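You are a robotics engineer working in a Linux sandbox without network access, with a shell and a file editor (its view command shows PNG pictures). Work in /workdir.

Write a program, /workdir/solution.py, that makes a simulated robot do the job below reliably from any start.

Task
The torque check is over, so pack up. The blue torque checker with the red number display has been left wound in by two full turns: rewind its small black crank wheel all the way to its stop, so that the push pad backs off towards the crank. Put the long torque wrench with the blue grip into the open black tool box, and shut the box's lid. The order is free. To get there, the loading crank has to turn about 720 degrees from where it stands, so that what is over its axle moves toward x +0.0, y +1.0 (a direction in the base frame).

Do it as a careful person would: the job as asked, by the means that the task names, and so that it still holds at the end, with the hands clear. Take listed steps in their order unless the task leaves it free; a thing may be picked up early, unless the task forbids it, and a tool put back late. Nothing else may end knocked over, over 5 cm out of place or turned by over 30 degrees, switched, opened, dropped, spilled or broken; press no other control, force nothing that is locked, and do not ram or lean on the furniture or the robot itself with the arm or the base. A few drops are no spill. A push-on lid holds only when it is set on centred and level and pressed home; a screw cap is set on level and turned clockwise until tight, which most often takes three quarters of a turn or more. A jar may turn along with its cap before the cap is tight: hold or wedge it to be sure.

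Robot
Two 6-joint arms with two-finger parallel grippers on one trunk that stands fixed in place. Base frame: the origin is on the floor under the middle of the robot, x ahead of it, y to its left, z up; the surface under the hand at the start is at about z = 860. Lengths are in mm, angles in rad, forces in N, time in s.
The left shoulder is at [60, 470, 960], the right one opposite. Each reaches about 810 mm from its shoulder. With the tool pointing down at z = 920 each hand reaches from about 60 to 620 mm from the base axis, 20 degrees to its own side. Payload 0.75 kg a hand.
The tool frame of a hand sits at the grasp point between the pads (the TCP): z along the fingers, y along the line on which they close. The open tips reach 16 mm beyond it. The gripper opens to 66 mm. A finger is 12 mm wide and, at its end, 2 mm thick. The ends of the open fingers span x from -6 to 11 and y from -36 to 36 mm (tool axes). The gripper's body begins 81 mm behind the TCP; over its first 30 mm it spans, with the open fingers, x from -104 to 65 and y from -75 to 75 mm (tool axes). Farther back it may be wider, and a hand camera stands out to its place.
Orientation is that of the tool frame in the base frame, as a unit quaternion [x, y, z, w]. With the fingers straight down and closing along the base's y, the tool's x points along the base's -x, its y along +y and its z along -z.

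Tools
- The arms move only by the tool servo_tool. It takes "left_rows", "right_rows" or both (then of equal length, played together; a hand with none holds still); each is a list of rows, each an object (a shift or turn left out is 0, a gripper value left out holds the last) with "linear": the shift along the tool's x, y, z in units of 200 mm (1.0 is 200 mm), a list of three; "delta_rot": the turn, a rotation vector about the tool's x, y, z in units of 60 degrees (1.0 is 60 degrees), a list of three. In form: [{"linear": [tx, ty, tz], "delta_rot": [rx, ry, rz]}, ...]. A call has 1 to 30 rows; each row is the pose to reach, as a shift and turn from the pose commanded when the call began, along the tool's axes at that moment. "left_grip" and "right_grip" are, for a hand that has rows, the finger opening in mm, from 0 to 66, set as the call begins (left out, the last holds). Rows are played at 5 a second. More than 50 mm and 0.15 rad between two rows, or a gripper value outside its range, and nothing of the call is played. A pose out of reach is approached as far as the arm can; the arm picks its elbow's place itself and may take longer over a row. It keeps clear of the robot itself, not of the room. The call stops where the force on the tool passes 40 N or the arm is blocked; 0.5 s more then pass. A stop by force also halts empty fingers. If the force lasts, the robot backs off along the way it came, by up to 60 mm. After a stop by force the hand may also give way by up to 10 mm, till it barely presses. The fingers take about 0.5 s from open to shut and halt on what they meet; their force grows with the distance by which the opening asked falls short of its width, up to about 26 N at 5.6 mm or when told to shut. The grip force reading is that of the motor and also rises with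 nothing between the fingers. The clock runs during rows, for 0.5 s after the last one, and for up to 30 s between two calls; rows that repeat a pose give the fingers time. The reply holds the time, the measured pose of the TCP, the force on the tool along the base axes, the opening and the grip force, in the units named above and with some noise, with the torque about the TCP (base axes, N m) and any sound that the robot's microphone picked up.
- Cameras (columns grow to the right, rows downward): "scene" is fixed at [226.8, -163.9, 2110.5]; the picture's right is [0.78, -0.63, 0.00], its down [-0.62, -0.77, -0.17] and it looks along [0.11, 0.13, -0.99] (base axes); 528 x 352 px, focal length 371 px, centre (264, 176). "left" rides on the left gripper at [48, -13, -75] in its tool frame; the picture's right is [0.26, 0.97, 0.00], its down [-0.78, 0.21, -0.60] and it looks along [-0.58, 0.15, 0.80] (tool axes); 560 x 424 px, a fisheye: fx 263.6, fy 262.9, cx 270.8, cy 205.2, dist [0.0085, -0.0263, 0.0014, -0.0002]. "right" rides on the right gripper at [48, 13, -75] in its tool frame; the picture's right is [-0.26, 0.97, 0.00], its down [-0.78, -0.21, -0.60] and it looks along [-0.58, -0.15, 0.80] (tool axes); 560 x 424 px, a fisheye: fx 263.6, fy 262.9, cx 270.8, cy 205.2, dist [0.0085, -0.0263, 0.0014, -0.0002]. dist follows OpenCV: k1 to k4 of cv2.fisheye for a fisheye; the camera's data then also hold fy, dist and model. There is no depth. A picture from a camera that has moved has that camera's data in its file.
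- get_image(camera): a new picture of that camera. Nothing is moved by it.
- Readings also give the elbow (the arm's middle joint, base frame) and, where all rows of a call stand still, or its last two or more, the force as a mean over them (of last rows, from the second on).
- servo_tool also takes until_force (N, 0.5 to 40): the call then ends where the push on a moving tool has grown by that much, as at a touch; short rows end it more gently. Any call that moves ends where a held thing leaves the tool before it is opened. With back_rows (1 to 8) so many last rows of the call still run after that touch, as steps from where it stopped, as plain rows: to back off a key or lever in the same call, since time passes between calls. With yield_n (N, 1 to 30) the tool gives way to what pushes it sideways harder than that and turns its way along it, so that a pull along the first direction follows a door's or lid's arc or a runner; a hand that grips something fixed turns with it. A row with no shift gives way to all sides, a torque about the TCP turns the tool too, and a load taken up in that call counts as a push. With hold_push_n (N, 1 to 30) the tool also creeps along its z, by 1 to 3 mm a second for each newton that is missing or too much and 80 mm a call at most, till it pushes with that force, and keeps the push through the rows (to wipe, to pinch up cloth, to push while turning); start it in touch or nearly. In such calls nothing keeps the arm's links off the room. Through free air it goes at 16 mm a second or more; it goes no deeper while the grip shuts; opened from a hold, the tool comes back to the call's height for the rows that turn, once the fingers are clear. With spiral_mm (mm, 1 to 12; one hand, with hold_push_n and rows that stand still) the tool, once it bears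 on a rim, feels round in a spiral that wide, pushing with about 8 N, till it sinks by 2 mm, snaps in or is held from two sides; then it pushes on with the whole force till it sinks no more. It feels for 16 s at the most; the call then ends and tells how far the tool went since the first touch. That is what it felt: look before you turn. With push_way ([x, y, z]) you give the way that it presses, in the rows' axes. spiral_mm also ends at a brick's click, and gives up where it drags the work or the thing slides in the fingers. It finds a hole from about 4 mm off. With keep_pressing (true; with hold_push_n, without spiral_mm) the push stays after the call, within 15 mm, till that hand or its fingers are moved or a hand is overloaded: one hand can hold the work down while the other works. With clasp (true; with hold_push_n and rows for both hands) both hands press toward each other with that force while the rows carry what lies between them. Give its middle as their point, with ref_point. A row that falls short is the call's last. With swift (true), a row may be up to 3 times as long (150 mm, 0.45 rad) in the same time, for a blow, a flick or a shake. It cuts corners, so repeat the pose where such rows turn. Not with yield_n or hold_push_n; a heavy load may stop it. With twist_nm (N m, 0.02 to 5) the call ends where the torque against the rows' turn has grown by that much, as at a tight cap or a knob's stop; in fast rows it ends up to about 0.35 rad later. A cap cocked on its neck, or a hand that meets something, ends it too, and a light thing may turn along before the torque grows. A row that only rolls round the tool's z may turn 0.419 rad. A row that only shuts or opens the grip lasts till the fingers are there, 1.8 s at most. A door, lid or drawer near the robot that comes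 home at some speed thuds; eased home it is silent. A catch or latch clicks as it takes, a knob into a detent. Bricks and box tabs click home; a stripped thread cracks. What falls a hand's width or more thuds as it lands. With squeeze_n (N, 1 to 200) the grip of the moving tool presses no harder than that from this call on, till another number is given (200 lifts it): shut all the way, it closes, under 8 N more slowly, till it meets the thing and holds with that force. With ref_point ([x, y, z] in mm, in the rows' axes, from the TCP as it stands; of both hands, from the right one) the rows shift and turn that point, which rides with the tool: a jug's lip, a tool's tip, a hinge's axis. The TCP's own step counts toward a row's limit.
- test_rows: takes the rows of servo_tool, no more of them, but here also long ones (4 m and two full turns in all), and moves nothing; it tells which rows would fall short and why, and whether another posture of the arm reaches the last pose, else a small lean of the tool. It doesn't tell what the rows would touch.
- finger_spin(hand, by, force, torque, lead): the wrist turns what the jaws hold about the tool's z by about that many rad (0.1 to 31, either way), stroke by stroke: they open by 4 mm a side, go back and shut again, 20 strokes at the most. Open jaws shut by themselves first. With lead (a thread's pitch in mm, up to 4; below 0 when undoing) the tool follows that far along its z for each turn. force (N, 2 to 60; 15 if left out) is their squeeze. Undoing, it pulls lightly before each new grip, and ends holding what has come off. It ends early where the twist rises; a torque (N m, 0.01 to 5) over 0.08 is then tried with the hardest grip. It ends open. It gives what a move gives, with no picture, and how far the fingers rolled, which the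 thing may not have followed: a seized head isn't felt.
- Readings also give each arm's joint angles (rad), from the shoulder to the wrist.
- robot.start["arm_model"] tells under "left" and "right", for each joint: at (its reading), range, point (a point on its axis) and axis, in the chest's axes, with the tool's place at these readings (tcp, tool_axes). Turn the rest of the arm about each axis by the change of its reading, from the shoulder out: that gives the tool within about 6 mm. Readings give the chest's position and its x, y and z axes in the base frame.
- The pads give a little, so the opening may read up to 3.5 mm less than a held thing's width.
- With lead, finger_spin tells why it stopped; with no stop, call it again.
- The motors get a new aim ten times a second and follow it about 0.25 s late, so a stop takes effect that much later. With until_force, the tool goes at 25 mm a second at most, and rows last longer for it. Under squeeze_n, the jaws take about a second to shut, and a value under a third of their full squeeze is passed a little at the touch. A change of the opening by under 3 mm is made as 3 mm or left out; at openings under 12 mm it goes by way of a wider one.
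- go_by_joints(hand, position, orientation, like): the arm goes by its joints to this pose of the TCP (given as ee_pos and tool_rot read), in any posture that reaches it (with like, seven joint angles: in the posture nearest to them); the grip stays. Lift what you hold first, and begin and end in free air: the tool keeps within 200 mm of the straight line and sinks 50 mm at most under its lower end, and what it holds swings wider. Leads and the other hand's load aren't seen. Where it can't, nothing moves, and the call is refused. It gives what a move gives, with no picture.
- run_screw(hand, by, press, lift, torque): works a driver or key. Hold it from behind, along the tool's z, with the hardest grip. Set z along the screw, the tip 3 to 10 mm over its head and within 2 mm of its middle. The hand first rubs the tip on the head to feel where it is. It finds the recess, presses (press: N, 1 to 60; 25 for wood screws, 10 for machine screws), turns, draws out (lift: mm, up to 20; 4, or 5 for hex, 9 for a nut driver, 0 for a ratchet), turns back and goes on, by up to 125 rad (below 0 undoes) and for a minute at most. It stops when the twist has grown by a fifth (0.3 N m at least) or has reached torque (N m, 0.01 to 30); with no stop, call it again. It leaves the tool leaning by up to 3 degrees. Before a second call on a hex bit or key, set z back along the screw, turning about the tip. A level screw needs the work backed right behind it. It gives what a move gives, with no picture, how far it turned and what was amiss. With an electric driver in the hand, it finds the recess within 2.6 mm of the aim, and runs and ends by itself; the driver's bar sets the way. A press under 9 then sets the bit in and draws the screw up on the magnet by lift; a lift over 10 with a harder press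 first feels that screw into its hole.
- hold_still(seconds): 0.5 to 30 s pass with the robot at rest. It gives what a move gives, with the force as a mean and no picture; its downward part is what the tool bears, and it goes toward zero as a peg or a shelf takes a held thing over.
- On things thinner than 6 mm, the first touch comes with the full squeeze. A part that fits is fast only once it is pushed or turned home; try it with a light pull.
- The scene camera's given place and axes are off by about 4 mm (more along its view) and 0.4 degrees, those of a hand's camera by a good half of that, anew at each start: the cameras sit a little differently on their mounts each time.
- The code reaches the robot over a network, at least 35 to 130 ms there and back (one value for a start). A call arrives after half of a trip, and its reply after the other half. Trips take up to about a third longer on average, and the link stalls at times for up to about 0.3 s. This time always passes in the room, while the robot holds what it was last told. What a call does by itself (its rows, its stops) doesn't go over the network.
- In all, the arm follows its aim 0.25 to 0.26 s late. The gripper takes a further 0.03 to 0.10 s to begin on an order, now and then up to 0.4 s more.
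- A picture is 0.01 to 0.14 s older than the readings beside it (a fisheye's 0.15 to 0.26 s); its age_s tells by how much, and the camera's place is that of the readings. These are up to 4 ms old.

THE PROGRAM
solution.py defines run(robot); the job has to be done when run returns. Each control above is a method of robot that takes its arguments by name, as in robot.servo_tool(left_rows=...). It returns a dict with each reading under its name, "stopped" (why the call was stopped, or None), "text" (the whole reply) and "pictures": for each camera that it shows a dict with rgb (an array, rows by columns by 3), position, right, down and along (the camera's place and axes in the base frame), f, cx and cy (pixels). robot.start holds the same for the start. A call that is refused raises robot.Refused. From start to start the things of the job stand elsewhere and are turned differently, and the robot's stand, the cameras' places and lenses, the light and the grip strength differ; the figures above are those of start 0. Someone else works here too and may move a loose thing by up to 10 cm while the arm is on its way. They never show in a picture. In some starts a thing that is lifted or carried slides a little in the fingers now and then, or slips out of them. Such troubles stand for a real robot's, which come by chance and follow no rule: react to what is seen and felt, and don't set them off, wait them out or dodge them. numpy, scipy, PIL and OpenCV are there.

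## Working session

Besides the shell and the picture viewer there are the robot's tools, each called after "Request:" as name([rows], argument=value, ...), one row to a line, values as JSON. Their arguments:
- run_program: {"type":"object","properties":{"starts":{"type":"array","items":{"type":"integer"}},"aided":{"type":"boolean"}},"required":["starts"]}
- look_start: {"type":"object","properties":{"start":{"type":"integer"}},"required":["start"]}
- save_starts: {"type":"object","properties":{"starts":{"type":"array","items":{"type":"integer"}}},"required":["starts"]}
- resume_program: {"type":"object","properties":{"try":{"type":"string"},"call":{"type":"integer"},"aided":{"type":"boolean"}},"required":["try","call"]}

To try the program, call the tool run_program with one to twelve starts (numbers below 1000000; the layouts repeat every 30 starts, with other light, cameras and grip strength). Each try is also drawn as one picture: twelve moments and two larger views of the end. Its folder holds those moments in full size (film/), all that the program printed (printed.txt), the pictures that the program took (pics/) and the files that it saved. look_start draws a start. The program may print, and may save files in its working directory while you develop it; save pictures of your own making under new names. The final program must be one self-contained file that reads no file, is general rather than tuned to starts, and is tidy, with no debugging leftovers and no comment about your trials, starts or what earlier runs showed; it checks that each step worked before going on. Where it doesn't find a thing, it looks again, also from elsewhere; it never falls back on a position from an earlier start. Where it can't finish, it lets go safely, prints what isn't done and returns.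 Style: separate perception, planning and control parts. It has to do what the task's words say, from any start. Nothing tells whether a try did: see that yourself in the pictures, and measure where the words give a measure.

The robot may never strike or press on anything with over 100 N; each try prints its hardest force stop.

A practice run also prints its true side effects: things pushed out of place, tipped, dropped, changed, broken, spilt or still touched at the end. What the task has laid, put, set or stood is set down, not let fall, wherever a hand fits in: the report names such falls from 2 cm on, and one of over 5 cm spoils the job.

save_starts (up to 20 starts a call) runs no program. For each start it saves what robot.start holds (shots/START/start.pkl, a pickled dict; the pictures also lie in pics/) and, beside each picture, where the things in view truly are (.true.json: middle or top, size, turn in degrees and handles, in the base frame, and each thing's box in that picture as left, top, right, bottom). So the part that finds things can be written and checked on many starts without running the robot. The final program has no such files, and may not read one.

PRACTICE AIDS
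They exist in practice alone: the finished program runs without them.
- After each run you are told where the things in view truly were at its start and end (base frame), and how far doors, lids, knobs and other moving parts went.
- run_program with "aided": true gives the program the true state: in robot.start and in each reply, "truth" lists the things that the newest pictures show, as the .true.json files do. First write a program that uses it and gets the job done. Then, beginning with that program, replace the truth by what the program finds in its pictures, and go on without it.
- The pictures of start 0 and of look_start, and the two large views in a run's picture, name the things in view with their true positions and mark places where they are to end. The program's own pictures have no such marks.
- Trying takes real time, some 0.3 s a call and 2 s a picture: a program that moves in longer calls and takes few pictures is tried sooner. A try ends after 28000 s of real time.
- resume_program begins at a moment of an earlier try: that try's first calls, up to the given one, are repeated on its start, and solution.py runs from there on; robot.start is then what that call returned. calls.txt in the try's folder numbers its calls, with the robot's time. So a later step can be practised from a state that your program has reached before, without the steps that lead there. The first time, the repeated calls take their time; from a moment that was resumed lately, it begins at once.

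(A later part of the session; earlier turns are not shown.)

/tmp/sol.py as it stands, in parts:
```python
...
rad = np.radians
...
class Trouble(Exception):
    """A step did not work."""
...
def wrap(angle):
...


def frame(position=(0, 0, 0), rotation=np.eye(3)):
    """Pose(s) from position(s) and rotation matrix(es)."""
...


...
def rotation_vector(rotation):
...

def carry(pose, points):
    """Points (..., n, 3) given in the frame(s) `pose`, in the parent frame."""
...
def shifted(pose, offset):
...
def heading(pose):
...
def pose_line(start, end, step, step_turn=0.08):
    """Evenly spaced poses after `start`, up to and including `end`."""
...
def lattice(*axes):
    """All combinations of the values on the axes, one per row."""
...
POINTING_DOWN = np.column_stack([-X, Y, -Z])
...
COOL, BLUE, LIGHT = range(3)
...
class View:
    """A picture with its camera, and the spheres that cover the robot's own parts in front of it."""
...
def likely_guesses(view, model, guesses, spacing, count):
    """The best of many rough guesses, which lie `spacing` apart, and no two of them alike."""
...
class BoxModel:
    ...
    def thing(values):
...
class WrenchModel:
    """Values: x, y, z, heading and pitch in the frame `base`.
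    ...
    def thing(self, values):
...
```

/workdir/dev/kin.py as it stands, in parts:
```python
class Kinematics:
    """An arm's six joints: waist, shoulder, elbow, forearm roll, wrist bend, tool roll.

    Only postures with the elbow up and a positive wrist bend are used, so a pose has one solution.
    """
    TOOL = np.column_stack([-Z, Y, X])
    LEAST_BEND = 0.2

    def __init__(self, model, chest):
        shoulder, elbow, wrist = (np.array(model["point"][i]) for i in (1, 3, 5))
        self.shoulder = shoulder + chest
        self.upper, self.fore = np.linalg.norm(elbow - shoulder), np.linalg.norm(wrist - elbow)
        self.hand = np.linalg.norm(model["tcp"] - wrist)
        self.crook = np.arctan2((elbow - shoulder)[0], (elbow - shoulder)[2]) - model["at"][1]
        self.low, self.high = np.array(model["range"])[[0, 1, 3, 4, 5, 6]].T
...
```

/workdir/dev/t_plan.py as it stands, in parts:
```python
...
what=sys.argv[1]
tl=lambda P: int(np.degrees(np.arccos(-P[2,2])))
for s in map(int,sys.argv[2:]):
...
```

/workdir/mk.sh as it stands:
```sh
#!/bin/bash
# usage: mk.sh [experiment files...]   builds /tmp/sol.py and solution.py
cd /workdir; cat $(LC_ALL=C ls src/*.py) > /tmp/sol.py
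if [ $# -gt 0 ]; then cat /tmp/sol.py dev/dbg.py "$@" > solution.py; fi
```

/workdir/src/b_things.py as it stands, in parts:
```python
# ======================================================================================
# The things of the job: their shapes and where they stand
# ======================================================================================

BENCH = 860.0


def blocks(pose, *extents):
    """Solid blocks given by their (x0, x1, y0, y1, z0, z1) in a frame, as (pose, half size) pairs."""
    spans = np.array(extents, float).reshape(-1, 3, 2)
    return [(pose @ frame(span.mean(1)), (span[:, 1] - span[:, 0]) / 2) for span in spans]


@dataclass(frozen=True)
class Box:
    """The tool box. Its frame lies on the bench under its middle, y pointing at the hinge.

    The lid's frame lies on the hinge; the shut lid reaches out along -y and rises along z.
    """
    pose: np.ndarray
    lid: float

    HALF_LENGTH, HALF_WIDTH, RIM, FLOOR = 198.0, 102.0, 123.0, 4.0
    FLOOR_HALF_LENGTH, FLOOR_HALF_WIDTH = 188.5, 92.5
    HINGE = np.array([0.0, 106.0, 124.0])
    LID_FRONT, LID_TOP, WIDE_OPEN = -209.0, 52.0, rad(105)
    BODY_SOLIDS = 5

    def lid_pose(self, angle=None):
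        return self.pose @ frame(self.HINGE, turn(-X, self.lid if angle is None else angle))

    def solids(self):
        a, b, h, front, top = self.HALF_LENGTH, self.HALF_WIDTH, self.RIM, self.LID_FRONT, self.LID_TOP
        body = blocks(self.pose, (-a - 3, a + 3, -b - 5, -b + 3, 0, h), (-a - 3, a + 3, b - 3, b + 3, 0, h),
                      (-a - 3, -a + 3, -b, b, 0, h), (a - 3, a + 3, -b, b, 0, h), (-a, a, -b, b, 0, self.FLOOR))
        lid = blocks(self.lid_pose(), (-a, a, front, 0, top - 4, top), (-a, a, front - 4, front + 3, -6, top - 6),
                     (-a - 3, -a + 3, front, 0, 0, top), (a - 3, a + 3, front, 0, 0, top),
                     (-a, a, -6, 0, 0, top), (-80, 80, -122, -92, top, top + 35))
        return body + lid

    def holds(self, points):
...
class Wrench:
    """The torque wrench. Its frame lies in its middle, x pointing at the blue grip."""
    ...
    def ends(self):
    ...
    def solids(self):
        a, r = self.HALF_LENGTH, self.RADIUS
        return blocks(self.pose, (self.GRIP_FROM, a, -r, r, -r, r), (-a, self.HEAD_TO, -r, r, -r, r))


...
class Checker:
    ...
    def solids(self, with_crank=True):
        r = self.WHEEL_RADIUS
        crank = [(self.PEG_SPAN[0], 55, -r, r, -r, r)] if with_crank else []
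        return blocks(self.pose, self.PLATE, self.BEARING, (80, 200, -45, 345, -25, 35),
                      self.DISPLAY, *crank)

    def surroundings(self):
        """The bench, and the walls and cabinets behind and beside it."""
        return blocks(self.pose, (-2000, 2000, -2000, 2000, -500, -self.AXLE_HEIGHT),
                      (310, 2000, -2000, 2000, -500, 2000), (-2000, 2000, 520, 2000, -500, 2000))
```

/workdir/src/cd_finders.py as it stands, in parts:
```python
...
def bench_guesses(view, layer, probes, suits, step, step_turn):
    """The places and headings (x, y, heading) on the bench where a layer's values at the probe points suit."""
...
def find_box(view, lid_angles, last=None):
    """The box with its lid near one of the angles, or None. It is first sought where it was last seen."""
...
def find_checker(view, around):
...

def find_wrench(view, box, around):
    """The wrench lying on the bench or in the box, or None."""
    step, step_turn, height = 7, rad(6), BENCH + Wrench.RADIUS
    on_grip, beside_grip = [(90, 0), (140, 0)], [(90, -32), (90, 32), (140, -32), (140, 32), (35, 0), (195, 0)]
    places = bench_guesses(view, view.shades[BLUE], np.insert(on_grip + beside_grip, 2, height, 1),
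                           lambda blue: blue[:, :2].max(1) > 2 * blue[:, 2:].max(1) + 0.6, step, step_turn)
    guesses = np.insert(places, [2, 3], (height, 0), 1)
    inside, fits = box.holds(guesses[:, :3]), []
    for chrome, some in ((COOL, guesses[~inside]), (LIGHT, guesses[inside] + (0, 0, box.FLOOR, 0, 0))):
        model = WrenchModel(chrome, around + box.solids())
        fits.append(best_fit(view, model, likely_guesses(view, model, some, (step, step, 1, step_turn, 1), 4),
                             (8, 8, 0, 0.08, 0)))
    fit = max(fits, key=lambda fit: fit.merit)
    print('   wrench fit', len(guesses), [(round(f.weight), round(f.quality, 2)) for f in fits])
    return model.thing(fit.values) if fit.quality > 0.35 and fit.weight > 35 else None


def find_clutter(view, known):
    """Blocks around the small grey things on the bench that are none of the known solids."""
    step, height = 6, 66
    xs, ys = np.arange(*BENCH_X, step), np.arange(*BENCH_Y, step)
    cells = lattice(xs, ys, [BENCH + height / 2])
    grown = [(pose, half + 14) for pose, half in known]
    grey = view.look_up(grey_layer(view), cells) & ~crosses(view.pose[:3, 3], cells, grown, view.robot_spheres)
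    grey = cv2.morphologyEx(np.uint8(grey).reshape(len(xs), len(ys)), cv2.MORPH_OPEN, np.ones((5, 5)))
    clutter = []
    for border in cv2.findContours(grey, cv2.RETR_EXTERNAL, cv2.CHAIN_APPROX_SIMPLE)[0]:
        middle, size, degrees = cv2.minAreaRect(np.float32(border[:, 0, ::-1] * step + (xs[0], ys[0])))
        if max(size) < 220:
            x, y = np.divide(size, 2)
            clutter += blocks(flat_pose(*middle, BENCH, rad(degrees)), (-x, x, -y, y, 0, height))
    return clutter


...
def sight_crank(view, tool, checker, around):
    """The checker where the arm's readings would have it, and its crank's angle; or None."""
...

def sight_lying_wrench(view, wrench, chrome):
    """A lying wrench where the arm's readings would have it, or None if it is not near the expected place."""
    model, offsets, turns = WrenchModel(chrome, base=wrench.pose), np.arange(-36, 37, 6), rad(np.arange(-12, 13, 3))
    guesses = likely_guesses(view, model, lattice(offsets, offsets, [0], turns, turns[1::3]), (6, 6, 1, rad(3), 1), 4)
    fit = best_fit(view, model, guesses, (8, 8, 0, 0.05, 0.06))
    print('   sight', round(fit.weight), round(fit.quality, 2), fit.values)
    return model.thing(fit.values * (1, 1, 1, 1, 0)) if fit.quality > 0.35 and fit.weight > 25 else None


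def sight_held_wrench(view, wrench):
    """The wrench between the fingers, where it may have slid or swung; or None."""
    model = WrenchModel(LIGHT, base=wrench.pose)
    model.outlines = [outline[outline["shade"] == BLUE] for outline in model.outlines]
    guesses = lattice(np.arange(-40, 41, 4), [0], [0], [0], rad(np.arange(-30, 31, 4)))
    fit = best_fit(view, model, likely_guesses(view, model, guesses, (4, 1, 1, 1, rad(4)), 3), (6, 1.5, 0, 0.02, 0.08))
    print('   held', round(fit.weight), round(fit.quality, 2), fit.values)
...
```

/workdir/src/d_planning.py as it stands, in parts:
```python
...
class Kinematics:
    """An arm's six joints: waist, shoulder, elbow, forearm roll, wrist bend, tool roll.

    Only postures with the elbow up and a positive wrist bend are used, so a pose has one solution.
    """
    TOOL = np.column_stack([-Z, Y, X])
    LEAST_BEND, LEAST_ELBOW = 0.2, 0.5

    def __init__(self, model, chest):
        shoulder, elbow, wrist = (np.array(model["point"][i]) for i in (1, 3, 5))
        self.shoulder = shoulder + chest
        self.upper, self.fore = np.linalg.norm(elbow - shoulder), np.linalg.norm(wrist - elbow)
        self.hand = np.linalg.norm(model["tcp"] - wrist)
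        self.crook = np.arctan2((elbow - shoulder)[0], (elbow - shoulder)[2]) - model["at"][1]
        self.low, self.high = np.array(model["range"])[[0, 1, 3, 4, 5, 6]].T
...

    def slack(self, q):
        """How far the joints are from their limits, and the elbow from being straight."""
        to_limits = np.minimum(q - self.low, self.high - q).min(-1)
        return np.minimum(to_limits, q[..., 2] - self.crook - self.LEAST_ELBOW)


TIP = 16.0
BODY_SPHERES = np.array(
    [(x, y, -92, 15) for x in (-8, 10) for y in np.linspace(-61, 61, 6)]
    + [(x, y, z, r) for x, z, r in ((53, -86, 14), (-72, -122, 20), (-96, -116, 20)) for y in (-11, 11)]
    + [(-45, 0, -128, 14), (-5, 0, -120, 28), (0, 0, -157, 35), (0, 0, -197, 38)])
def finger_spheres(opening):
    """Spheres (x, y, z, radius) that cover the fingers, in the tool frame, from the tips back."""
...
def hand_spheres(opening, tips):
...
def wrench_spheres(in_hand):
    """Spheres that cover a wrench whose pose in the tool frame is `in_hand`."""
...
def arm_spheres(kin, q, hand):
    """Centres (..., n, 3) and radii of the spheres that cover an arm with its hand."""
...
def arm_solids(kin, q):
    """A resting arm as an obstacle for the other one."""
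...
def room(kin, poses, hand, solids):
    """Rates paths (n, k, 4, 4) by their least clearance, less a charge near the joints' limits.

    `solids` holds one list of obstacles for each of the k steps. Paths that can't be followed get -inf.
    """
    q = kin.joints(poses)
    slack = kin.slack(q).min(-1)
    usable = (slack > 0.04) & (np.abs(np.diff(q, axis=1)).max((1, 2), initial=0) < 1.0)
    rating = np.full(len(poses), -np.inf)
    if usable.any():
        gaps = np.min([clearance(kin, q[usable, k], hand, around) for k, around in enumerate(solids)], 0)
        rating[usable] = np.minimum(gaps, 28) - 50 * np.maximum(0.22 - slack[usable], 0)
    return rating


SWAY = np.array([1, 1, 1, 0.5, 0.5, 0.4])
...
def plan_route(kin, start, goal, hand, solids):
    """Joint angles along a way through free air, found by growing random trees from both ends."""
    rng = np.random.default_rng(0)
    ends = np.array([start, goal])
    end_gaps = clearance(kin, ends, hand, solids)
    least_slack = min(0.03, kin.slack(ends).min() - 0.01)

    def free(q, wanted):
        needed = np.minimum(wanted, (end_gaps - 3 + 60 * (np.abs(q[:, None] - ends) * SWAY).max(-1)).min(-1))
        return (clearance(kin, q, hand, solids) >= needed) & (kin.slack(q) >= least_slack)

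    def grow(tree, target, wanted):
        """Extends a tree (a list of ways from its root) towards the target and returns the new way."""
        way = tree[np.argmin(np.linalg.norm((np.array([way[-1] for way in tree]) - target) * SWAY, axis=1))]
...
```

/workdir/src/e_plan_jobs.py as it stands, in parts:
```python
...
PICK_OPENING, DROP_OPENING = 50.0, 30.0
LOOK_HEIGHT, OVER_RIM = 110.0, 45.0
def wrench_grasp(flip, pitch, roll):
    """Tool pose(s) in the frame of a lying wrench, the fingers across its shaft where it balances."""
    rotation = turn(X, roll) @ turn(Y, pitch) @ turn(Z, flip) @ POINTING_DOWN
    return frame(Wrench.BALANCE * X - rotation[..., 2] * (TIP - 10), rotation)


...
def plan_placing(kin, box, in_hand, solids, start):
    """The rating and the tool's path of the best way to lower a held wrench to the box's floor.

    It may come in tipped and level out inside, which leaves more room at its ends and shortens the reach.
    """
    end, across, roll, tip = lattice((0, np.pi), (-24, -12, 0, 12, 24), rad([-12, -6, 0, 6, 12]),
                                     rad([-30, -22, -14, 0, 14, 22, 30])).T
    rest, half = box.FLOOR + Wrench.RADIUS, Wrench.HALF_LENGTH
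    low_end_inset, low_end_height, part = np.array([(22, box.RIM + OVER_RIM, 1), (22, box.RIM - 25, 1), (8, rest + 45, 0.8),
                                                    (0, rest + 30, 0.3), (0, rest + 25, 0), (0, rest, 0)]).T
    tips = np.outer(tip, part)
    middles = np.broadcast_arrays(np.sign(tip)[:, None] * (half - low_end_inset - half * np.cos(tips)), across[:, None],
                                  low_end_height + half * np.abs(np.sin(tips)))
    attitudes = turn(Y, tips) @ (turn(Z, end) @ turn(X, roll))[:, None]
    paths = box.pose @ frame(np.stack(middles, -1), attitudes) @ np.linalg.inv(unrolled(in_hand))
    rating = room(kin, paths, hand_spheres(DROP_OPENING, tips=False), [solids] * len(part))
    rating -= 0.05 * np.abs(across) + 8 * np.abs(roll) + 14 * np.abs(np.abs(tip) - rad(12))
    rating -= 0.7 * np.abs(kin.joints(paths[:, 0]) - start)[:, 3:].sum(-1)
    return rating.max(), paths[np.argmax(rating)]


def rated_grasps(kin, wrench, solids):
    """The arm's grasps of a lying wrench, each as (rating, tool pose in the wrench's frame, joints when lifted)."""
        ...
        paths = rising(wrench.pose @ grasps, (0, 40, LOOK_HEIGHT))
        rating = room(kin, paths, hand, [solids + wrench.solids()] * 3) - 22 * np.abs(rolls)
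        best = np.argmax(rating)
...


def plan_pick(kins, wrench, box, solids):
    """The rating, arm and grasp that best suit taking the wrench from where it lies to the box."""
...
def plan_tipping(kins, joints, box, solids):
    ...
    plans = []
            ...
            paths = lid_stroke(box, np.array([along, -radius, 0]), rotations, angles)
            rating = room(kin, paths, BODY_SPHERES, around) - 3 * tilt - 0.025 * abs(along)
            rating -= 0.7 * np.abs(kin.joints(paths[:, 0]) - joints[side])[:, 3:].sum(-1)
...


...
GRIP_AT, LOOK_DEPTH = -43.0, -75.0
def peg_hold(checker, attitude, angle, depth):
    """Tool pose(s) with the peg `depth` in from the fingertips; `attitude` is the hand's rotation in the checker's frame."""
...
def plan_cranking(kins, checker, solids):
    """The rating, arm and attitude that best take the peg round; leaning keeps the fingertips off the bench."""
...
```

```bash
cd /workdir && python3 - <<'EOF'
p='src/d_planning.py'; s=open(p).read()
s=s.replace("q[..., 2] - self.crook - self.LEAST_ELBOW)","0.5 * (self.elbow_bend(q) - 0.35))").replace("LEAST_BEND, LEAST_ELBOW = 0.2, 0.5","LEAST_BEND = 0.2")
s=s.replace('''    def slack(self, q):''','''    def elbow_bend(self, q):
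        return q[..., 2] - self.crook

    def slack(self, q):''')
s=s.replace("- 50 * np.maximum(0.22 - slack[usable], 0)","- 80 * np.maximum(0.22 - slack[usable], 0)").replace("least_slack = min(0.03,","least_slack = min(0.12,").replace("(slack > 0.04)","(slack > 0.03)")
open(p,'w').write(s)
p='src/b_things.py'; s=open(p).read()
s=s.replace("(310, 2000, -2000","(275, 2000, -2000").replace("return blocks(self.pose, self.PLATE, self.BEARING, (80, 200, -45, 345, -25, 35),\n                      self.DISPLAY, *crank)","return blocks(self.pose, self.PLATE, (49, 160, -45, 345, -25, 25), self.DISPLAY, *crank)")
s=s.replace('''        return blocks(self.pose, (self.GRIP_FROM, a, -r, r, -r, r), (-a, self.HEAD_TO, -r, r, -r, r))
''','''        return blocks(self.pose, (-a, a, -r, r, -r, r))
''')
open(p,'w').write(s)
p='src/e_plan_jobs.py'; s=open(p).read()
s=s.replace('''    end, across, roll, tip = lattice((0, np.pi), (-24, -12, 0, 12, 24), rad([-12, -6, 0, 6, 12]),
                                     rad([-30, -22, -14, 0, 14, 22, 30])).T''','''    end, nearer, across, roll, tip = lattice((0, np.pi), (0, 10), (-24, -12, 0, 12, 24), rad([-12, -6, 0, 6, 12]),
                                             rad([-30, -22, -14, 14, 22, 30])).T''')
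s=s.replace('''    middles = np.broadcast_arrays(np.sign(tip)[:, None] * (half - low_end_inset - half * np.cos(tips)), across[:, None],
                                  low_end_height + half * np.abs(np.sin(tips)))''','''    along = np.sign(tip)[:, None] * (nearer[:, None] + half - low_end_inset - half * np.cos(tips))
    middles = np.broadcast_arrays(along, across[:, None], low_end_height + half * np.abs(np.sin(tips)))''')
s=s.replace("rating -= 0.05 * np.abs(across) + 8 * np.abs(roll) + 14 * np.abs(np.abs(tip) - rad(12))","rating -= 0.3 * nearer + 0.05 * np.abs(across) + 8 * np.abs(roll) + 10 * (np.abs(tip) - rad(14))")
s=s.replace("It may come in tipped and level out inside,","It comes in tipped and levels out inside,").replace("(TIP - 10), rotation)","(TIP - 12), rotation)")
s=s.replace("rating = room(kin, paths, hand, [solids + wrench.solids()] * 3) - 22 * np.abs(rolls)","rating = room(kin, paths, hand, [solids] * 3) - 22 * np.abs(rolls)")
s=s.replace("room(kin, paths, BODY_SPHERES, around) - 3 * tilt","room(kin, paths, BODY_SPHERES, around) - 3 * tilt")
open(p,'w').write(s)

p='src/cd_finders.py'; s=open(p).read()
a=s.index('def find_wrench'); b=s.index('def find_clutter')
s=s[:a]+'''def find_wrench(view, box, around, last=None):
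    """The wrench lying on the bench or in the box, or None. A hand may hide its grip, so `last` gives guesses too."""
    step, step_turn, height = 7, rad(6), BENCH + Wrench.RADIUS
    on_grip, beside_grip = [(90, 0), (140, 0)], [(90, -32), (90, 32), (140, -32), (140, 32), (35, 0), (195, 0)]
    places = bench_guesses(view, view.shades[BLUE], np.insert(on_grip + beside_grip, 2, height, 1),
                           lambda blue: blue[:, :2].max(1) > 2 * blue[:, 2:].max(1) + 0.6, step, step_turn)
    if last is not None:
        slid = carry(last.pose, np.outer(np.arange(-105, 106, step), X))
        places = np.vstack([places, np.insert(slid[:, :2], 2, heading(last.pose), 1)])
    guesses = np.insert(places, [2, 3], (height, 0), 1)
    inside, fits = box.holds(guesses[:, :3]), []
    for chrome, some in ((COOL, guesses[~inside]), (LIGHT, guesses[inside] + (0, 0, box.FLOOR, 0, 0))):
        model = WrenchModel(chrome, around + box.solids())
        fits.append(best_fit(view, model, likely_guesses(view, model, some, (step, step, 1, step_turn, 1), 5),
                             (8, 8, 0, 0.08, 0)))
    fit = max(fits, key=lambda fit: fit.merit)
    return model.thing(fit.values) if fit.quality > 0.35 and fit.weight > 25 else None


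'''+s[b:]
a=s.index('def sight_lying_wrench')
s=s[:a]+'''def sight_lying_wrench(view, wrench, chrome):
    """The wrench moved sideways and turned to where the arm's readings would have it; None if it is not near."""
    model, offsets, turns = WrenchModel(chrome, base=wrench.pose), np.arange(-36, 37, 6), rad(np.arange(-12, 13, 3))
    guesses = likely_guesses(view, model, lattice(offsets, offsets, [0], turns, turns[1::3]), (6, 6, 1, rad(3), 1), 4)
    fit = best_fit(view, model, guesses, (8, 8, 0, 0.05, 0.06))
    return model.thing(fit.values * (0, 1, 0, 1, 0)) if fit.quality > 0.3 and fit.weight > 25 else None


def held_wrench_slide(view, wrench, around):
    """How far along its shaft the carried wrench is from where it is expected; 0 if that can't be seen."""
    model = WrenchModel(LIGHT, around, wrench.pose)
    guesses = lattice(np.arange(-48, 49, 4), np.arange(-24, 25, 4), [0], rad(np.arange(-10, 11, 2)), [0])
    fit = best_fit(view, model, likely_guesses(view, model, guesses, (4, 4, 1, rad(2), 1), 3), (6, 6, 0, 0.03, 0))
    return fit.values[0] if fit.quality > 0.35 and fit.weight > 20 else 0.0
'''
open(p,'w').write(s)

open('src/g_arm.py','w').write('''

# ======================================================================================
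# Control
# ======================================================================================

class Arm:
    """Drives one arm. The soft joints trail their command, so each command leads by that lag."""
    LAG = np.array([0.004, 0.016, 0.010, 0.006, 0.006, 0.005])
    ROWS_PER_CALL = 30
    STRETCHED = 1.0

    def __init__(self, robot, side):
        self.robot, self.side = robot, side
        self.kin = Kinematics(robot.start["arm_model"][side], np.array(robot.start["chest position"]))
        self.reading = robot.start
        self.home = self.commanded = self.pose
        self.sense = np.zeros(6)
        self.bias = np.array([0, -0.006, 0, 0, 0, 0])
        self.clicks = 0

    @property
    def pose(self):
        rotation = Rotation.from_quat(self.reading[self.side + "_tool_rot"]).as_matrix()
        return frame(self.reading[self.side + "_ee_pos"], rotation)

    @property
    def joints(self):
        return self.kin.joints(self.pose)

    @property
    def opening(self):
        return self.reading[self.side + "_opening"]

    def short_of(self, goal):
        return goal[:3, 3] - self.pose[:3, 3]

    def _play(self, commands, **options):
        """Sends commanded poses as rows. Returns False if the robot stopped the move."""
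        for first in range(0, len(commands), self.ROWS_PER_CALL):
            part = commands[first:first + self.ROWS_PER_CALL]
            rows = [{"linear": (step[:3, 3] / 200).tolist(),
                     "delta_rot": (rotation_vector(step[:3, :3]) / rad(60)).tolist()}
                    for step in np.linalg.inv(self.commanded) @ np.array(part)]
            self.reading = self.robot.servo_tool(**{self.side + "_rows": rows}, **options)
            self.clicks += "click" in self.reading["text"]
            self.commanded = part[-1]
            if self.reading["stopped"]:
                self.commanded, self.sense = self.pose, np.zeros(6)
                return False
        return True

    def attempt(self, poses):
        """Takes the tool through the poses, one row each. Returns False if the robot stopped it."""
        before, commands = self.joints, [self.commanded]
        for q in self.kin.joints(np.array(poses)):
            self.sense = np.clip(self.sense + (q - before) / 0.004, -1, 1)
            before = q
            command = self.kin.pose(q + self.LAG * self.sense + self.bias)
            commands += list(pose_line(commands[-1], command, 45, 0.14))
        return self._play(commands[1:])

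    def follow(self, poses):
        """Takes the tool through free air. At long reach friction alone reads as a force, so it goes on after a stop."""
        poses, stalls = np.array(poses), 0
        while True:
            before = self.pose
            if self.attempt(poses):
                return
            stalls += np.linalg.norm(self.short_of(before)) < 3
            by_friction = "force" in self.reading["stopped"] and self.kin.elbow_bend(self.joints) < self.STRETCHED
            if stalls > 3 or not by_friction:
                raise Trouble(f"the {self.side} arm was stopped: {self.reading['stopped']}")
            nearest = np.argmin(np.abs((self.kin.joints(poses) - self.joints) * SWAY).sum(1))
            poses = poses[min(nearest + 1, len(poses) - 1):]

    def move(self, goal, step=20):
        self.follow(pose_line(self.pose, goal, step))

    def settle(self, goal, step=20):
        """Moves straight to a goal in free air and corrects what the joints fall short."""
        for _ in range(3):
            self.move(goal, step)
            self.bias = np.clip(self.bias + 0.7 * (self.kin.joints(goal) - self.joints), -0.04, 0.04)
            if np.linalg.norm(self.short_of(goal)) < 2:
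                break

    def travel(self, goal, hand, solids):
        """Goes to a goal by a way that keeps clear of the solids."""
        self.follow(self.kin.pose(plan_route(self.kin, self.joints, self.kin.joints(goal), hand, solids)))
        self.settle(goal)

    def touch_down(self, start, reach):
        """Lowers the tool from `start` in small steps until it stops following. Tells whether it did."""
        for depth in np.arange(4, reach + 1, 4):
            goal, before = shifted(start, -depth * Z), self.pose
            if self.attempt([goal]) and self.short_of(before)[2] < 1.7 and self.short_of(goal)[2] < -3:
                return True
        return False

    def relax(self):
        """Stops pressing: commands the pose that the tool has."""
        self.sense = np.zeros(6)
        self.attempt([self.pose])

    def grip(self, opening, squeeze=200):
        self._play([self.commanded] * 4, **{self.side + "_grip": opening, "squeeze_n": squeeze})
''')

open('src/h_task.py','w').write('''

class Workplace:
    """The two arms, and what the cameras have shown of the bench."""
    LOOKOUTS = (("right", (250, -250, 1235)), ("left", (250, 250, 1235)), ("right", (270, -620, 1170)),
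                ("left", (270, 560, 1170)))

    def __init__(self, robot):
        self.robot = robot
        self.arms = {side: Arm(robot, side) for side in ("left", "right")}
        self.kins = {side: arm.kin for side, arm in self.arms.items()}
        self.box = self.checker = self.wrench = None
        self.clutter = []

    @property
    def joints(self):
        return {side: arm.joints for side, arm in self.arms.items()}

    def view(self, camera):
        picture = self.robot.get_image(camera=camera)["pictures"][camera]
        if camera == "scene":
            parts = [arm_spheres(arm.kin, arm.joints, hand_spheres(arm.opening, tips=True)) for arm in self.arms.values()]
            return View(picture, np.vstack([np.column_stack(part) for part in parts]))
        arm = self.arms[camera]
        fingers = finger_spheres(arm.opening)
        return View(picture, np.column_stack([carry(arm.pose, fingers[:, :3]), fingers[:, 3]]))

    def search(self, name, find):
        """Looks for a thing with the scene camera; failing that, with the hands elsewhere and with their cameras."""
        found = find(self.view("scene"))
        for side, place in self.LOOKOUTS:
            if found is not None:
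                break
            self.travel(self.arms[side], frame(place, POINTING_DOWN))
            found = find(self.view("scene")) or find(self.view(side))
            self.go_home(self.arms[side])
        if found is None:
            raise Trouble(f"the {name} is not to be seen")
        return found

    def locate_box(self):
        lid_angles = rad([105, 85, 65, 35, 2])
        self.box = self.search("tool box", lambda view: find_box(view, lid_angles, self.box))

    def locate_checker(self):
        self.checker = self.search("torque checker", lambda view: find_checker(view, solids_of(self.box)))

    def locate_wrench(self):
        self.wrench = None
        self.wrench = self.search("wrench", lambda view: find_wrench(view, self.box, solids_of(self.checker)))
        self.clutter = find_clutter(self.view("scene"), solids_of(self.box, self.checker, self.wrench))

    def obstacles(self, *things):
        """For each arm: the things, the other arm, the room and the clutter."""
        room_solids = self.checker.surroundings() if self.checker else blocks(np.eye(4), (-900, 900, -900, 900, 0, BENCH + 90))
        common = room_solids + self.clutter + solids_of(*things)
        return {side: common + arm_solids(other.kin, other.joints)
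                for side, other in zip(self.arms, reversed(self.arms.values()))}

    def travel(self, arm, goal, load=np.empty((0, 4))):
        """Takes an arm to a goal around all that is known; `load` holds the spheres of what it carries."""
        solids = self.obstacles(self.box, self.checker, self.wrench)[arm.side]
        arm.travel(goal, np.vstack([hand_spheres(arm.opening, tips=True), load]), solids)

    def go_home(self, arm):
        if np.linalg.norm(arm.short_of(arm.home)) > 20:
            self.travel(arm, arm.home)


def chosen(plan, what):
    """The arm's side and the details of a rated plan, if it is good enough."""
    rating, side, details = plan
    if rating < -15:
        raise Trouble(f"no hand has the room and reach to {what}")
    return side, details


class WrenchJob:
    """Takes the wrench from the bench and lays it on the floor of the box."""
    name = "the wrench is not in the box"
    SHAFT_READS = (12, 19)

    def __init__(self, place):
        self.place = place

    def is_done(self):
        place = self.place
        place.locate_box()
        place.locate_wrench()
        return place.box.holds(place.wrench.ends()).all()

    def work(self):
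        if self.place.box.lid < rad(80):
            raise Trouble("the lid of the box is not open")
        arm, grasp = self.approach()
        self.pick(arm, grasp)
        try:
            self.lay_in_box(arm, np.linalg.inv(grasp))
        except Trouble:
            self.put_back(arm)
            raise

    def approach(self):
        """Brings a hand over the wrench, and follows it if it has been moved meanwhile."""
        place = self.place
        for _ in range(3):
            box, wrench = place.box, place.wrench
            side, grasp = chosen(plan_pick(place.kins, wrench, box, place.obstacles(box, place.checker)), "move the wrench")
            arm = place.arms[side]
            for other in place.arms.values():
                if other is not arm:
                    place.go_home(other)
            arm.grip(PICK_OPENING)
            place.travel(arm, shifted(wrench.pose @ grasp, LOOK_HEIGHT * Z))
            view = place.view("scene")
            place.box = find_box(view, [box.lid], box) or box
            place.wrench = find_wrench(view, place.box, solids_of(place.checker), wrench) or wrench
            if not moved(box, place.box) and not moved(wrench, place.wrench):
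                place.wrench = wrench
                return arm, grasp
        raise Trouble("the wrench does not stay where it is seen")

    def pick(self, arm, grasp):
        place, wrench = self.place, self.place.wrench
        chrome = LIGHT if place.box.holds(wrench.pose[None, :3, 3])[0] else COOL
        for height in (55, 18):
            arm.settle(shifted(wrench.pose @ grasp, height * Z), 15)
            if height > 20:
                wrench = sight_lying_wrench(place.view(arm.side), wrench, chrome)
                if wrench is None:
                    raise Trouble("the wrench is not under the hand")
                arm.settle(shifted(wrench.pose @ grasp, height * Z))
        hold = wrench.pose @ grasp
        arm.grip(DROP_OPENING + 4)
        arm.touch_down(shifted(hold, 18 * Z), 34)
        arm.relax()
        arm.grip(0)
        self.taken_from = arm.pose
        if not self.holding(arm):
            arm.grip(PICK_OPENING)
            raise Trouble("the fingers missed the wrench's shaft")
        place.wrench = None
        arm.move(shifted(hold, LOOK_HEIGHT * Z), 12)

    def holding(self, arm):
        return self.SHAFT_READS[0] < arm.opening < self.SHAFT_READS[1]

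    def carry_over_box(self, arm, in_hand):
        """Brings the wrench to the start of its way down into the box, and returns that way."""
        place, sighted = self.place, False
        for _ in range(4):
            box = place.box
            solids = place.obstacles(box, place.checker)[arm.side]
            rating, path = plan_placing(arm.kin, box, in_hand, solids, arm.joints)
            chosen((rating, arm.side, path), "lay the wrench in the box")
            place.travel(arm, path[0], wrench_spheres(in_hand))
            if not self.holding(arm):
                raise Trouble("the wrench slipped out of the fingers")
            view = place.view("scene")
            place.box = find_box(view, [box.lid], box) or box
            if moved(box, place.box):
                continue
            place.box = box
            slide = held_wrench_slide(view, Wrench(arm.pose @ in_hand), box.solids())
            if abs(slide) < 4 or (sighted and abs(slide) < 9):
                return path
            in_hand, sighted = shifted(in_hand, slide * in_hand[:3, 0]), True
        raise Trouble("the wrench can't be lined up with the box")

    def lay_in_box(self, arm, in_hand):
        path = self.carry_over_box(arm, in_hand)
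        way_down = np.concatenate([pose_line(start, end, 12, 0.04) for start, end in zip(path[:-2], path[1:-1])])
        arm.follow(way_down)
        arm.settle(path[-2])
        near_floor = shifted(path[-1], 14 * Z)
        arm.move(near_floor, 6)
        arm.touch_down(near_floor, 32)
        arm.relax()
        arm.grip(DROP_OPENING)
        arm.follow([*way_down[::-2], path[0]])

    def put_back(self, arm):
        """Sets a wrench that is still in the fingers down where it was taken from."""
        if self.holding(arm):
            near_bench = shifted(self.taken_from, 14 * Z)
            self.place.travel(arm, shifted(self.taken_from, LOOK_HEIGHT * Z), self.load)
            arm.move(near_bench, 12)
            arm.touch_down(near_bench, 24)
            arm.relax()
            arm.grip(PICK_OPENING)


class LidJob:
    """Tips the lid forward and presses it into its catch."""
    name = "the lid of the box is not shut and latched"
    LYING = rad(15)

    def __init__(self, place):
        self.place, self.latched = place, False

    def is_done(self):
        self.place.locate_box()
        return self.place.box.lid < self.LYING and self.latched

    def work(self):
        clicks = sum(arm.clicks for arm in self.place.arms.values())
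        if self.place.box.lid > self.LYING:
            self.tip()
        else:
            self.press()
        self.latched = sum(arm.clicks for arm in self.place.arms.values()) > clicks

    def reach_for(self, planner, what):
        """Plans a stroke on the lid and brings the shut fingers to its start."""
        place, box = self.place, self.place.box
        side, path = chosen(planner(place.kins, place.joints, box, place.obstacles(place.checker)), what)
        arm = place.arms[side]
        arm.grip(0)
        place.travel(arm, path[0])
        place.box = find_box(place.view("scene"), [box.lid], box) or box
        if moved(box, place.box):
            raise Trouble("the box has been moved")
        return arm, path

    def tip(self):
        arm, path = self.reach_for(plan_tipping, "tip the lid")
        arm.follow(np.concatenate([pose_line(start, end, 10) for start, end in zip(path, path[1:])]))
        self.place.box = find_box(self.place.view("scene"), rad([65, 45, 2]), self.place.box) or self.place.box

    def press(self):
        arm, (over, on) = self.reach_for(plan_pressing, "press the lid")
        clicks = arm.clicks
        arm.move(shifted(on, 18 * Z), 8)
        for depth in range(-12, 37, 4):
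            if not arm.attempt([shifted(on, -depth * Z)]) or arm.clicks > clicks:
                break
        arm.move(over, 12)


class CrankJob:
    """Takes the crank round by its peg until the stop is felt."""
    name = "the crank is not wound back to its stop"
    WOUND_IN, PIECE, TRAIL = rad(720), rad(32), rad(7)
    PEG_READS, PEG_SQUEEZE, PEG_LOOSE = (8, 19), 8, 24
    # The peg rolls along the fingers, so each turn takes three holds: from angle and depth, to angle and depth.
    HOLDS = ((0, 10, rad(130), 22), (rad(130), 8, rad(240), 14), (rad(240), 26, rad(360), 14))

    def __init__(self, place):
        self.place, self.first_angle, self.angle, self.at_stop = place, None, 0.0, False

    def is_done(self):
        return self.at_stop

    def work(self):
        place = self.place
        place.locate_box()
        place.checker = find_checker(place.view("scene"), solids_of(place.box)) or place.checker
        side, self.attitude = chosen(plan_cranking(place.kins, place.checker, place.obstacles(place.box)), "turn the crank")
        arm = place.arms[side]
        lookout = peg_hold(place.checker, self.attitude, 0, LOOK_DEPTH)
        arm.grip(66)
        place.travel(arm, lookout)
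        self.sight(arm)
        arm.grip(self.PEG_LOOSE + 10)
        arm.settle(self.hold(self.angle, -25))
        try:
            self.wind(arm)
        finally:
            arm.relax()
            arm.grip(40)
            arm.move(shifted(arm.pose, -45 * arm.pose[:3, 2]), 10)
        arm.move(lookout)
        arm.grip(66)
        self.sight(arm)
        self.at_stop = self.angle - self.first_angle > self.WOUND_IN - rad(30)

    def sight(self, arm):
        """Measures where the crank is for this posture of the arm, and how it stands."""
        seen = sight_crank(self.place.view(arm.side), arm.pose, self.place.checker, solids_of(self.place.box))
        if seen is None:
            raise Trouble("the hand's camera does not show the crank")
        self.checker, angle = seen
        self.angle += wrap(angle - self.angle)
        if self.first_angle is None:
            self.first_angle = self.angle

    def hold(self, angle, depth):
        return peg_hold(self.checker, self.attitude, angle, depth)

    def wind(self, arm):
        """Turns the crank, hold after hold, until it resists."""
        while self.angle - self.first_angle < 1.6 * self.WOUND_IN:
            turns, ahead = divmod(self.angle + rad(20), 2 * np.pi)
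            start, start_depth, end, end_depth = next(hold for hold in self.HOLDS if ahead < hold[2])
            span = np.array([start, end]) + 2 * np.pi * turns
            angles = np.linspace(self.angle, span[1], 1 + 4 * int(np.ceil((span[1] - self.angle) / self.PIECE - 0.5)))
            holds = self.hold(angles, np.interp(angles, span, (start_depth, end_depth)))
            arm.settle(holds[0], 8)
            arm.grip(0, self.PEG_SQUEEZE)
            for k in range(4, len(angles), 4):
                went = arm.attempt(holds[k - 3:k + 1])
                if not self.PEG_READS[0] < arm.opening < self.PEG_READS[1]:
                    raise Trouble("the peg slipped out of the fingers")
                if not went or abs(arm.short_of(holds[k]) @ holds[k, :3, 1]) > 10:
                    return
                self.angle = angles[k] - self.TRAIL
            arm.grip(self.PEG_LOOSE)
        raise Trouble("the crank turns on without a stop")


def carry_out(job, place, tries):
    """Works at a job until it checks out as done, with both hands back home after each try."""
    for tries_left in range(tries, -1, -1):
        try:
            for arm in place.arms.values():
                place.go_home(arm)
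            if job.is_done():
                return True
            if tries_left:
                job.work()
        except (Trouble, place.robot.Refused) as trouble:
            print(f"Trouble: {trouble}")
    return False


def run(robot):
    place = Workplace(robot)
    place.locate_box()
    place.locate_checker()
    wrench, lid, crank = WrenchJob(place), LidJob(place), CrankJob(place)
    undone = []
    if not carry_out(wrench, place, 5):
        undone += [wrench, lid]
    elif not carry_out(lid, place, 7):
        undone.append(lid)
    if not carry_out(crank, place, 5):
        undone.append(crank)
    print("Not done: " + "; ".join(job.name for job in undone) if undone else "All done.")
''')
s=open('src/b_things.py').read()
s+='''

def solids_of(*things):
    """The solids of those things whose place is known."""
    return [solid for thing in things if thing is not None for solid in thing.solids()]


def moved(before, after):
    """Tells whether two sightings of a thing differ by more than the cameras' errors."""
    return (np.linalg.norm(after.pose[:3, 3] - before.pose[:3, 3]) > 10
            or abs(wrap(heading(after.pose) - heading(before.pose))) > rad(4))
'''
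open('src/b_things.py','w').write(s)
EOF
cat > dev/dbg.py <<'EOF'


# ---------------- development logging (not part of the final program) ----------------
import sys, traceback
np.set_printoptions(precision=1,suppress=True,linewidth=250)
_LOG=open('log.txt','w')
def log(*a): print(*a,file=_LOG,flush=True)
KNOWN={}; NCALL=[0]
def _note(rep):
    t=rep.get('truth')
    if t:
        if isinstance(t,dict): t=t.get('things',t)
        KNOWN.update({x['name']:x for x in t})
def _state(arm):
    if not KNOWN: return ''
    w=KNOWN.get('torque wrench'); b=KNOWN.get('tool box'); l=KNOWN.get('tool box lid'); c=KNOWN.get('loading crank')
    s=''
    if w: s+=' W%s %.0f/%.0f'%([int(v) for v in w['centre']],w['yaw'],w['tilt'])
    if b: s+=' B%s %.0f L%.1f'%([int(v) for v in b['centre'][:2]],b['yaw'],l['now'] if l else -1)
    if c and arm.side=='left' and np.linalg.norm(arm.pose[:3,3]-c['pivot'])<150: s=' C%.1f peg%s'%(720-c['now'],carry(np.linalg.inv(arm.pose),np.array(c['handles'],float))[0])
    return s
_p=Arm._play
def _play(self,commands,**o):
    r=_p(self,commands,**o); _note(self.reading); R=self.reading
    st=[f.name for f in traceback.extract_stack()[:-1] if f.name not in('run','_run','carry_out','work','attempt','follow','<module>','_run_code','_run_module_code','run_path','main')][-3:]
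    ex=[l for l in R['text'].split('\n') if not l.startswith(('left','right','chest','time_s','stops so far'))]
    log('%.0f'%R['time_s'],self.side[0],'>'.join(st),len(commands),self.pose[:3,3],'o%.1f'%self.opening,'F',np.array(R[self.side+'_force']).round().astype(int),'e%.2f'%self.kin.elbow_bend(self.joints),_state(self),*[e[:90] for e in ex])
    return r
Arm._play=_play
_LAST=[None]
_bf=best_fit
def best_fit(*a):
    f=_bf(*a); _LAST.append(f); return f
def _wrap(name):
    fn=globals()[name]
    def g(*a,**k):
        del _LAST[:]; r=fn(*a,**k); fits=['w%.0f q%.2f %s'%(f.weight,f.quality,'' if f.values is None or name.startswith('find') else np.array2string(f.values,precision=2)) for f in _LAST]
        d=r
        if isinstance(r,(Box,Wrench,Checker)): d='%s %.1f %s'%(r.pose[:3,3],np.degrees(heading(r.pose)),'lid %.0f'%np.degrees(r.lid) if isinstance(r,Box) else '')
        elif name=='sight_crank' and r: d='%s a%.0f true %s'%(r[0].pose[:3,3],np.degrees(r[1]),KNOWN.get('loading crank',{}).get('pivot'))
        elif name in('plan_pick','plan_cranking') and r[1]: d='%.0f %s z%s x%s'%(r[0],r[1],np.array2string(r[2][:3,2],precision=2),r[2][:3,0])
        elif name=='plan_placing': return r
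        elif name.startswith('plan') and r[1]: d='%.0f %s %s z%s'%(r[0],r[1],r[2][[0,-1],:3,3].round().tolist(),r[2][0,:3,2])
        log('  #',name,d,*fits); return r
    globals()[name]=g
for _n in 'find_box find_checker find_wrench sight_crank sight_lying_wrench held_wrench_slide plan_pick plan_tipping plan_pressing plan_cranking'.split(): _wrap(_n)
_print=print
def print(*a): _print(*a); log('!!',*a)
_run=run
def run(robot):
    _note(robot.start); _run(robot)
EOF
sed -i 's/self.place.travel(arm, shifted(self.taken_from, LOOK_HEIGHT \* Z), self.load)/self.place.travel(arm, shifted(self.taken_from, LOOK_HEIGHT * Z), wrench_spheres(in_hand))/; s/def put_back(self, arm):/def put_back(self, arm, in_hand):/; s/self.put_back(arm)/self.put_back(arm, np.linalg.inv(grasp))/' src/h_task.py
echo > dev/none.py; ./mk.sh dev/none.py; cd dev; sed -i 's/np.arccos(-P\[2,2\])/np.arccos(min(1,-P[2,2]))/' t_plan.py; python3 t_plan.py w 3 4 5 6 8 9 10 15 16 > /tmp/a.txt & python3 t_plan.py lc $(seq 0 19) > /tmp/b.txt; wait; cat /tmp/a.txt /tmp/b.txt
```

```text
3 [329.  70.] -89 pick 12 right [ 0.41 -0.22 -0.89] place 18 tip 30 cl 23 elbow 0.82 t 0.4
4 [440.   9.] 91 pick 10 right [-0.53  0.   -0.85] place 8 tip -30 cl 16 elbow 0.83 t 0.4
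5 [464. 134.] -103 pick -1 right [-0.64  0.09 -0.76] place -3 tip -22 cl 17 elbow 0.50 t 0.1
6 [404. 151.] -101 pick 11 right [-0.64  0.   -0.77] place 9 tip -22 cl 23 elbow 0.62 t 0.1
8 [424. 110.] -88 pick 6 right [-0.64 -0.09 -0.76] place 9 tip -30 cl 23 elbow 0.65 t 0.2
9 [383. 160.] 82 pick -5 right [-0.64 -0.19 -0.74] place 10 tip -22 cl 23 elbow 0.63 t 0.2
10 [470. -84.] 79 pick 16 right [-0.53  0.   -0.85] place 20 tip -14 cl 22 elbow 1.08 t 0.4
15 [431. 106.] -98 pick 1 right [ 0.64  0.19 -0.74] place 7 tip 30 cl 23 elbow 0.61 t 0.2
16 [ 456. -112.] -35 pick 15 right [ 0.41  0.   -0.91] place 12 tip 14 cl 17 elbow 0.77 t 0.4
0 [ 447. -216.] -18 tip 10 l 75 [-117. -158.   67.] len 153 el 1.00 | press 28 r 0 | crank 26 l 29 10 True t 0.6
1 [421. -66.] -74 tip 8 l 89 [-176. -150.   74.] len 158 el 0.92 | press 26 r 0 | crank 26 l 29 10 True t 0.6
2 [406.  97.] 85 tip 16 l 30 [  -1. -165.   71.] len 165 el 0.87 | press 21 l 20 | crank 26 l 29 10 True t 1.3
3 [329.  70.] -89 tip 8 l 105 [-175. -147.   67.] len 147 el 0.87 | press 28 l 0 | crank 26 l 29 10 True t 0.9
4 [440.   9.] 91 tip 15 l 45 [   4. -164.   64.] len 156 el 0.82 | press 16 r 29 | crank 13 l 40 10 True t 1.3
5 [464. 134.] -103 tip 4 r 105 [ 175. -145.   86.] len 159 el 0.75 | press 26 l 0 | crank 25 l 29 10 True t 0.4
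6 [404. 151.] -101 tip 5 r 89 [ 175. -149.   95.] len 178 el 0.94 | press 28 l 0 | crank 21 l 35 10 True t 0.6
7 [395. -60.] -97 tip 8 r 89 [ 176. -150.   77.] len 161 el 0.91 | press 26 r 0 | crank 26 l 29 10 True t 0.7
8 [424. 110.] -88 tip -0 l 105 [-175. -145.   77.] len 152 el 0.61 | press 26 l 0 | crank 26 l 29 10 True t 0.5
9 [383. 160.] 82 tip 16 l 15 [  -1. -166.   82.] len 180 el 0.98 | press 23 l 10 | crank 13 l 40 10 True t 1.2
10 [470. -84.] 79 tip 15 r 45 [  -2. -164.   65.] len 156 el 0.84 | press 19 r 20 | crank 26 l 29 10 True t 1.0
11 [319. 112.] 89 tip 16 l 15 [  -0. -166.   80.] len 178 el 0.90 | press 26 l 0 | crank 26 l 29 10 True t 1.3
12 [414.  20.] -89 tip -2 l 105 [-175. -145.   78.] len 153 el 0.57 | press 24 l 0 | crank 26 l 29 10 True t 0.5
13 [411.   2.] -86 tip 5 l 105 [-175. -146.   77.] len 152 el 0.74 | press 24 r 0 | crank 26 l 29 10 True t 0.5
14 [363. -80.] -89 tip 7 r 89 [ 176. -149.   79.] len 163 el 0.96 | press 27 r 0 | crank 26 l 29 10 True t 0.6
15 [431. 106.] -98 tip 3 r 89 [ 175. -148.   97.] len 180 el 0.76 | press 26 l 0 | crank 26 l 29 10 True t 0.5
16 [ 456. -112.] -35 tip 11 l 59 [-116. -161.   65.] len 154 el 0.84 | press 26 r 0 | crank 26 l 29 10 True t 0.6
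17 [388. 107.] 85 tip 16 l 30 [  -1. -165.   71.] len 165 el 0.97 | press 21 l 10 | crank 26 l 29 10 True t 1.4
18 [431. -70.] 58 tip 14 l 60 [  -3. -161.   67.] len 155 el 0.83 | press 24 r 0 | crank 14 l 40 19 True t 1.4
19 [415. -48.] -89 tip -0 r 105 [ 175. -145.   78.] len 153 el 0.60 | press 25 r 0 | crank 26 l 29 10 True t 0.5
```

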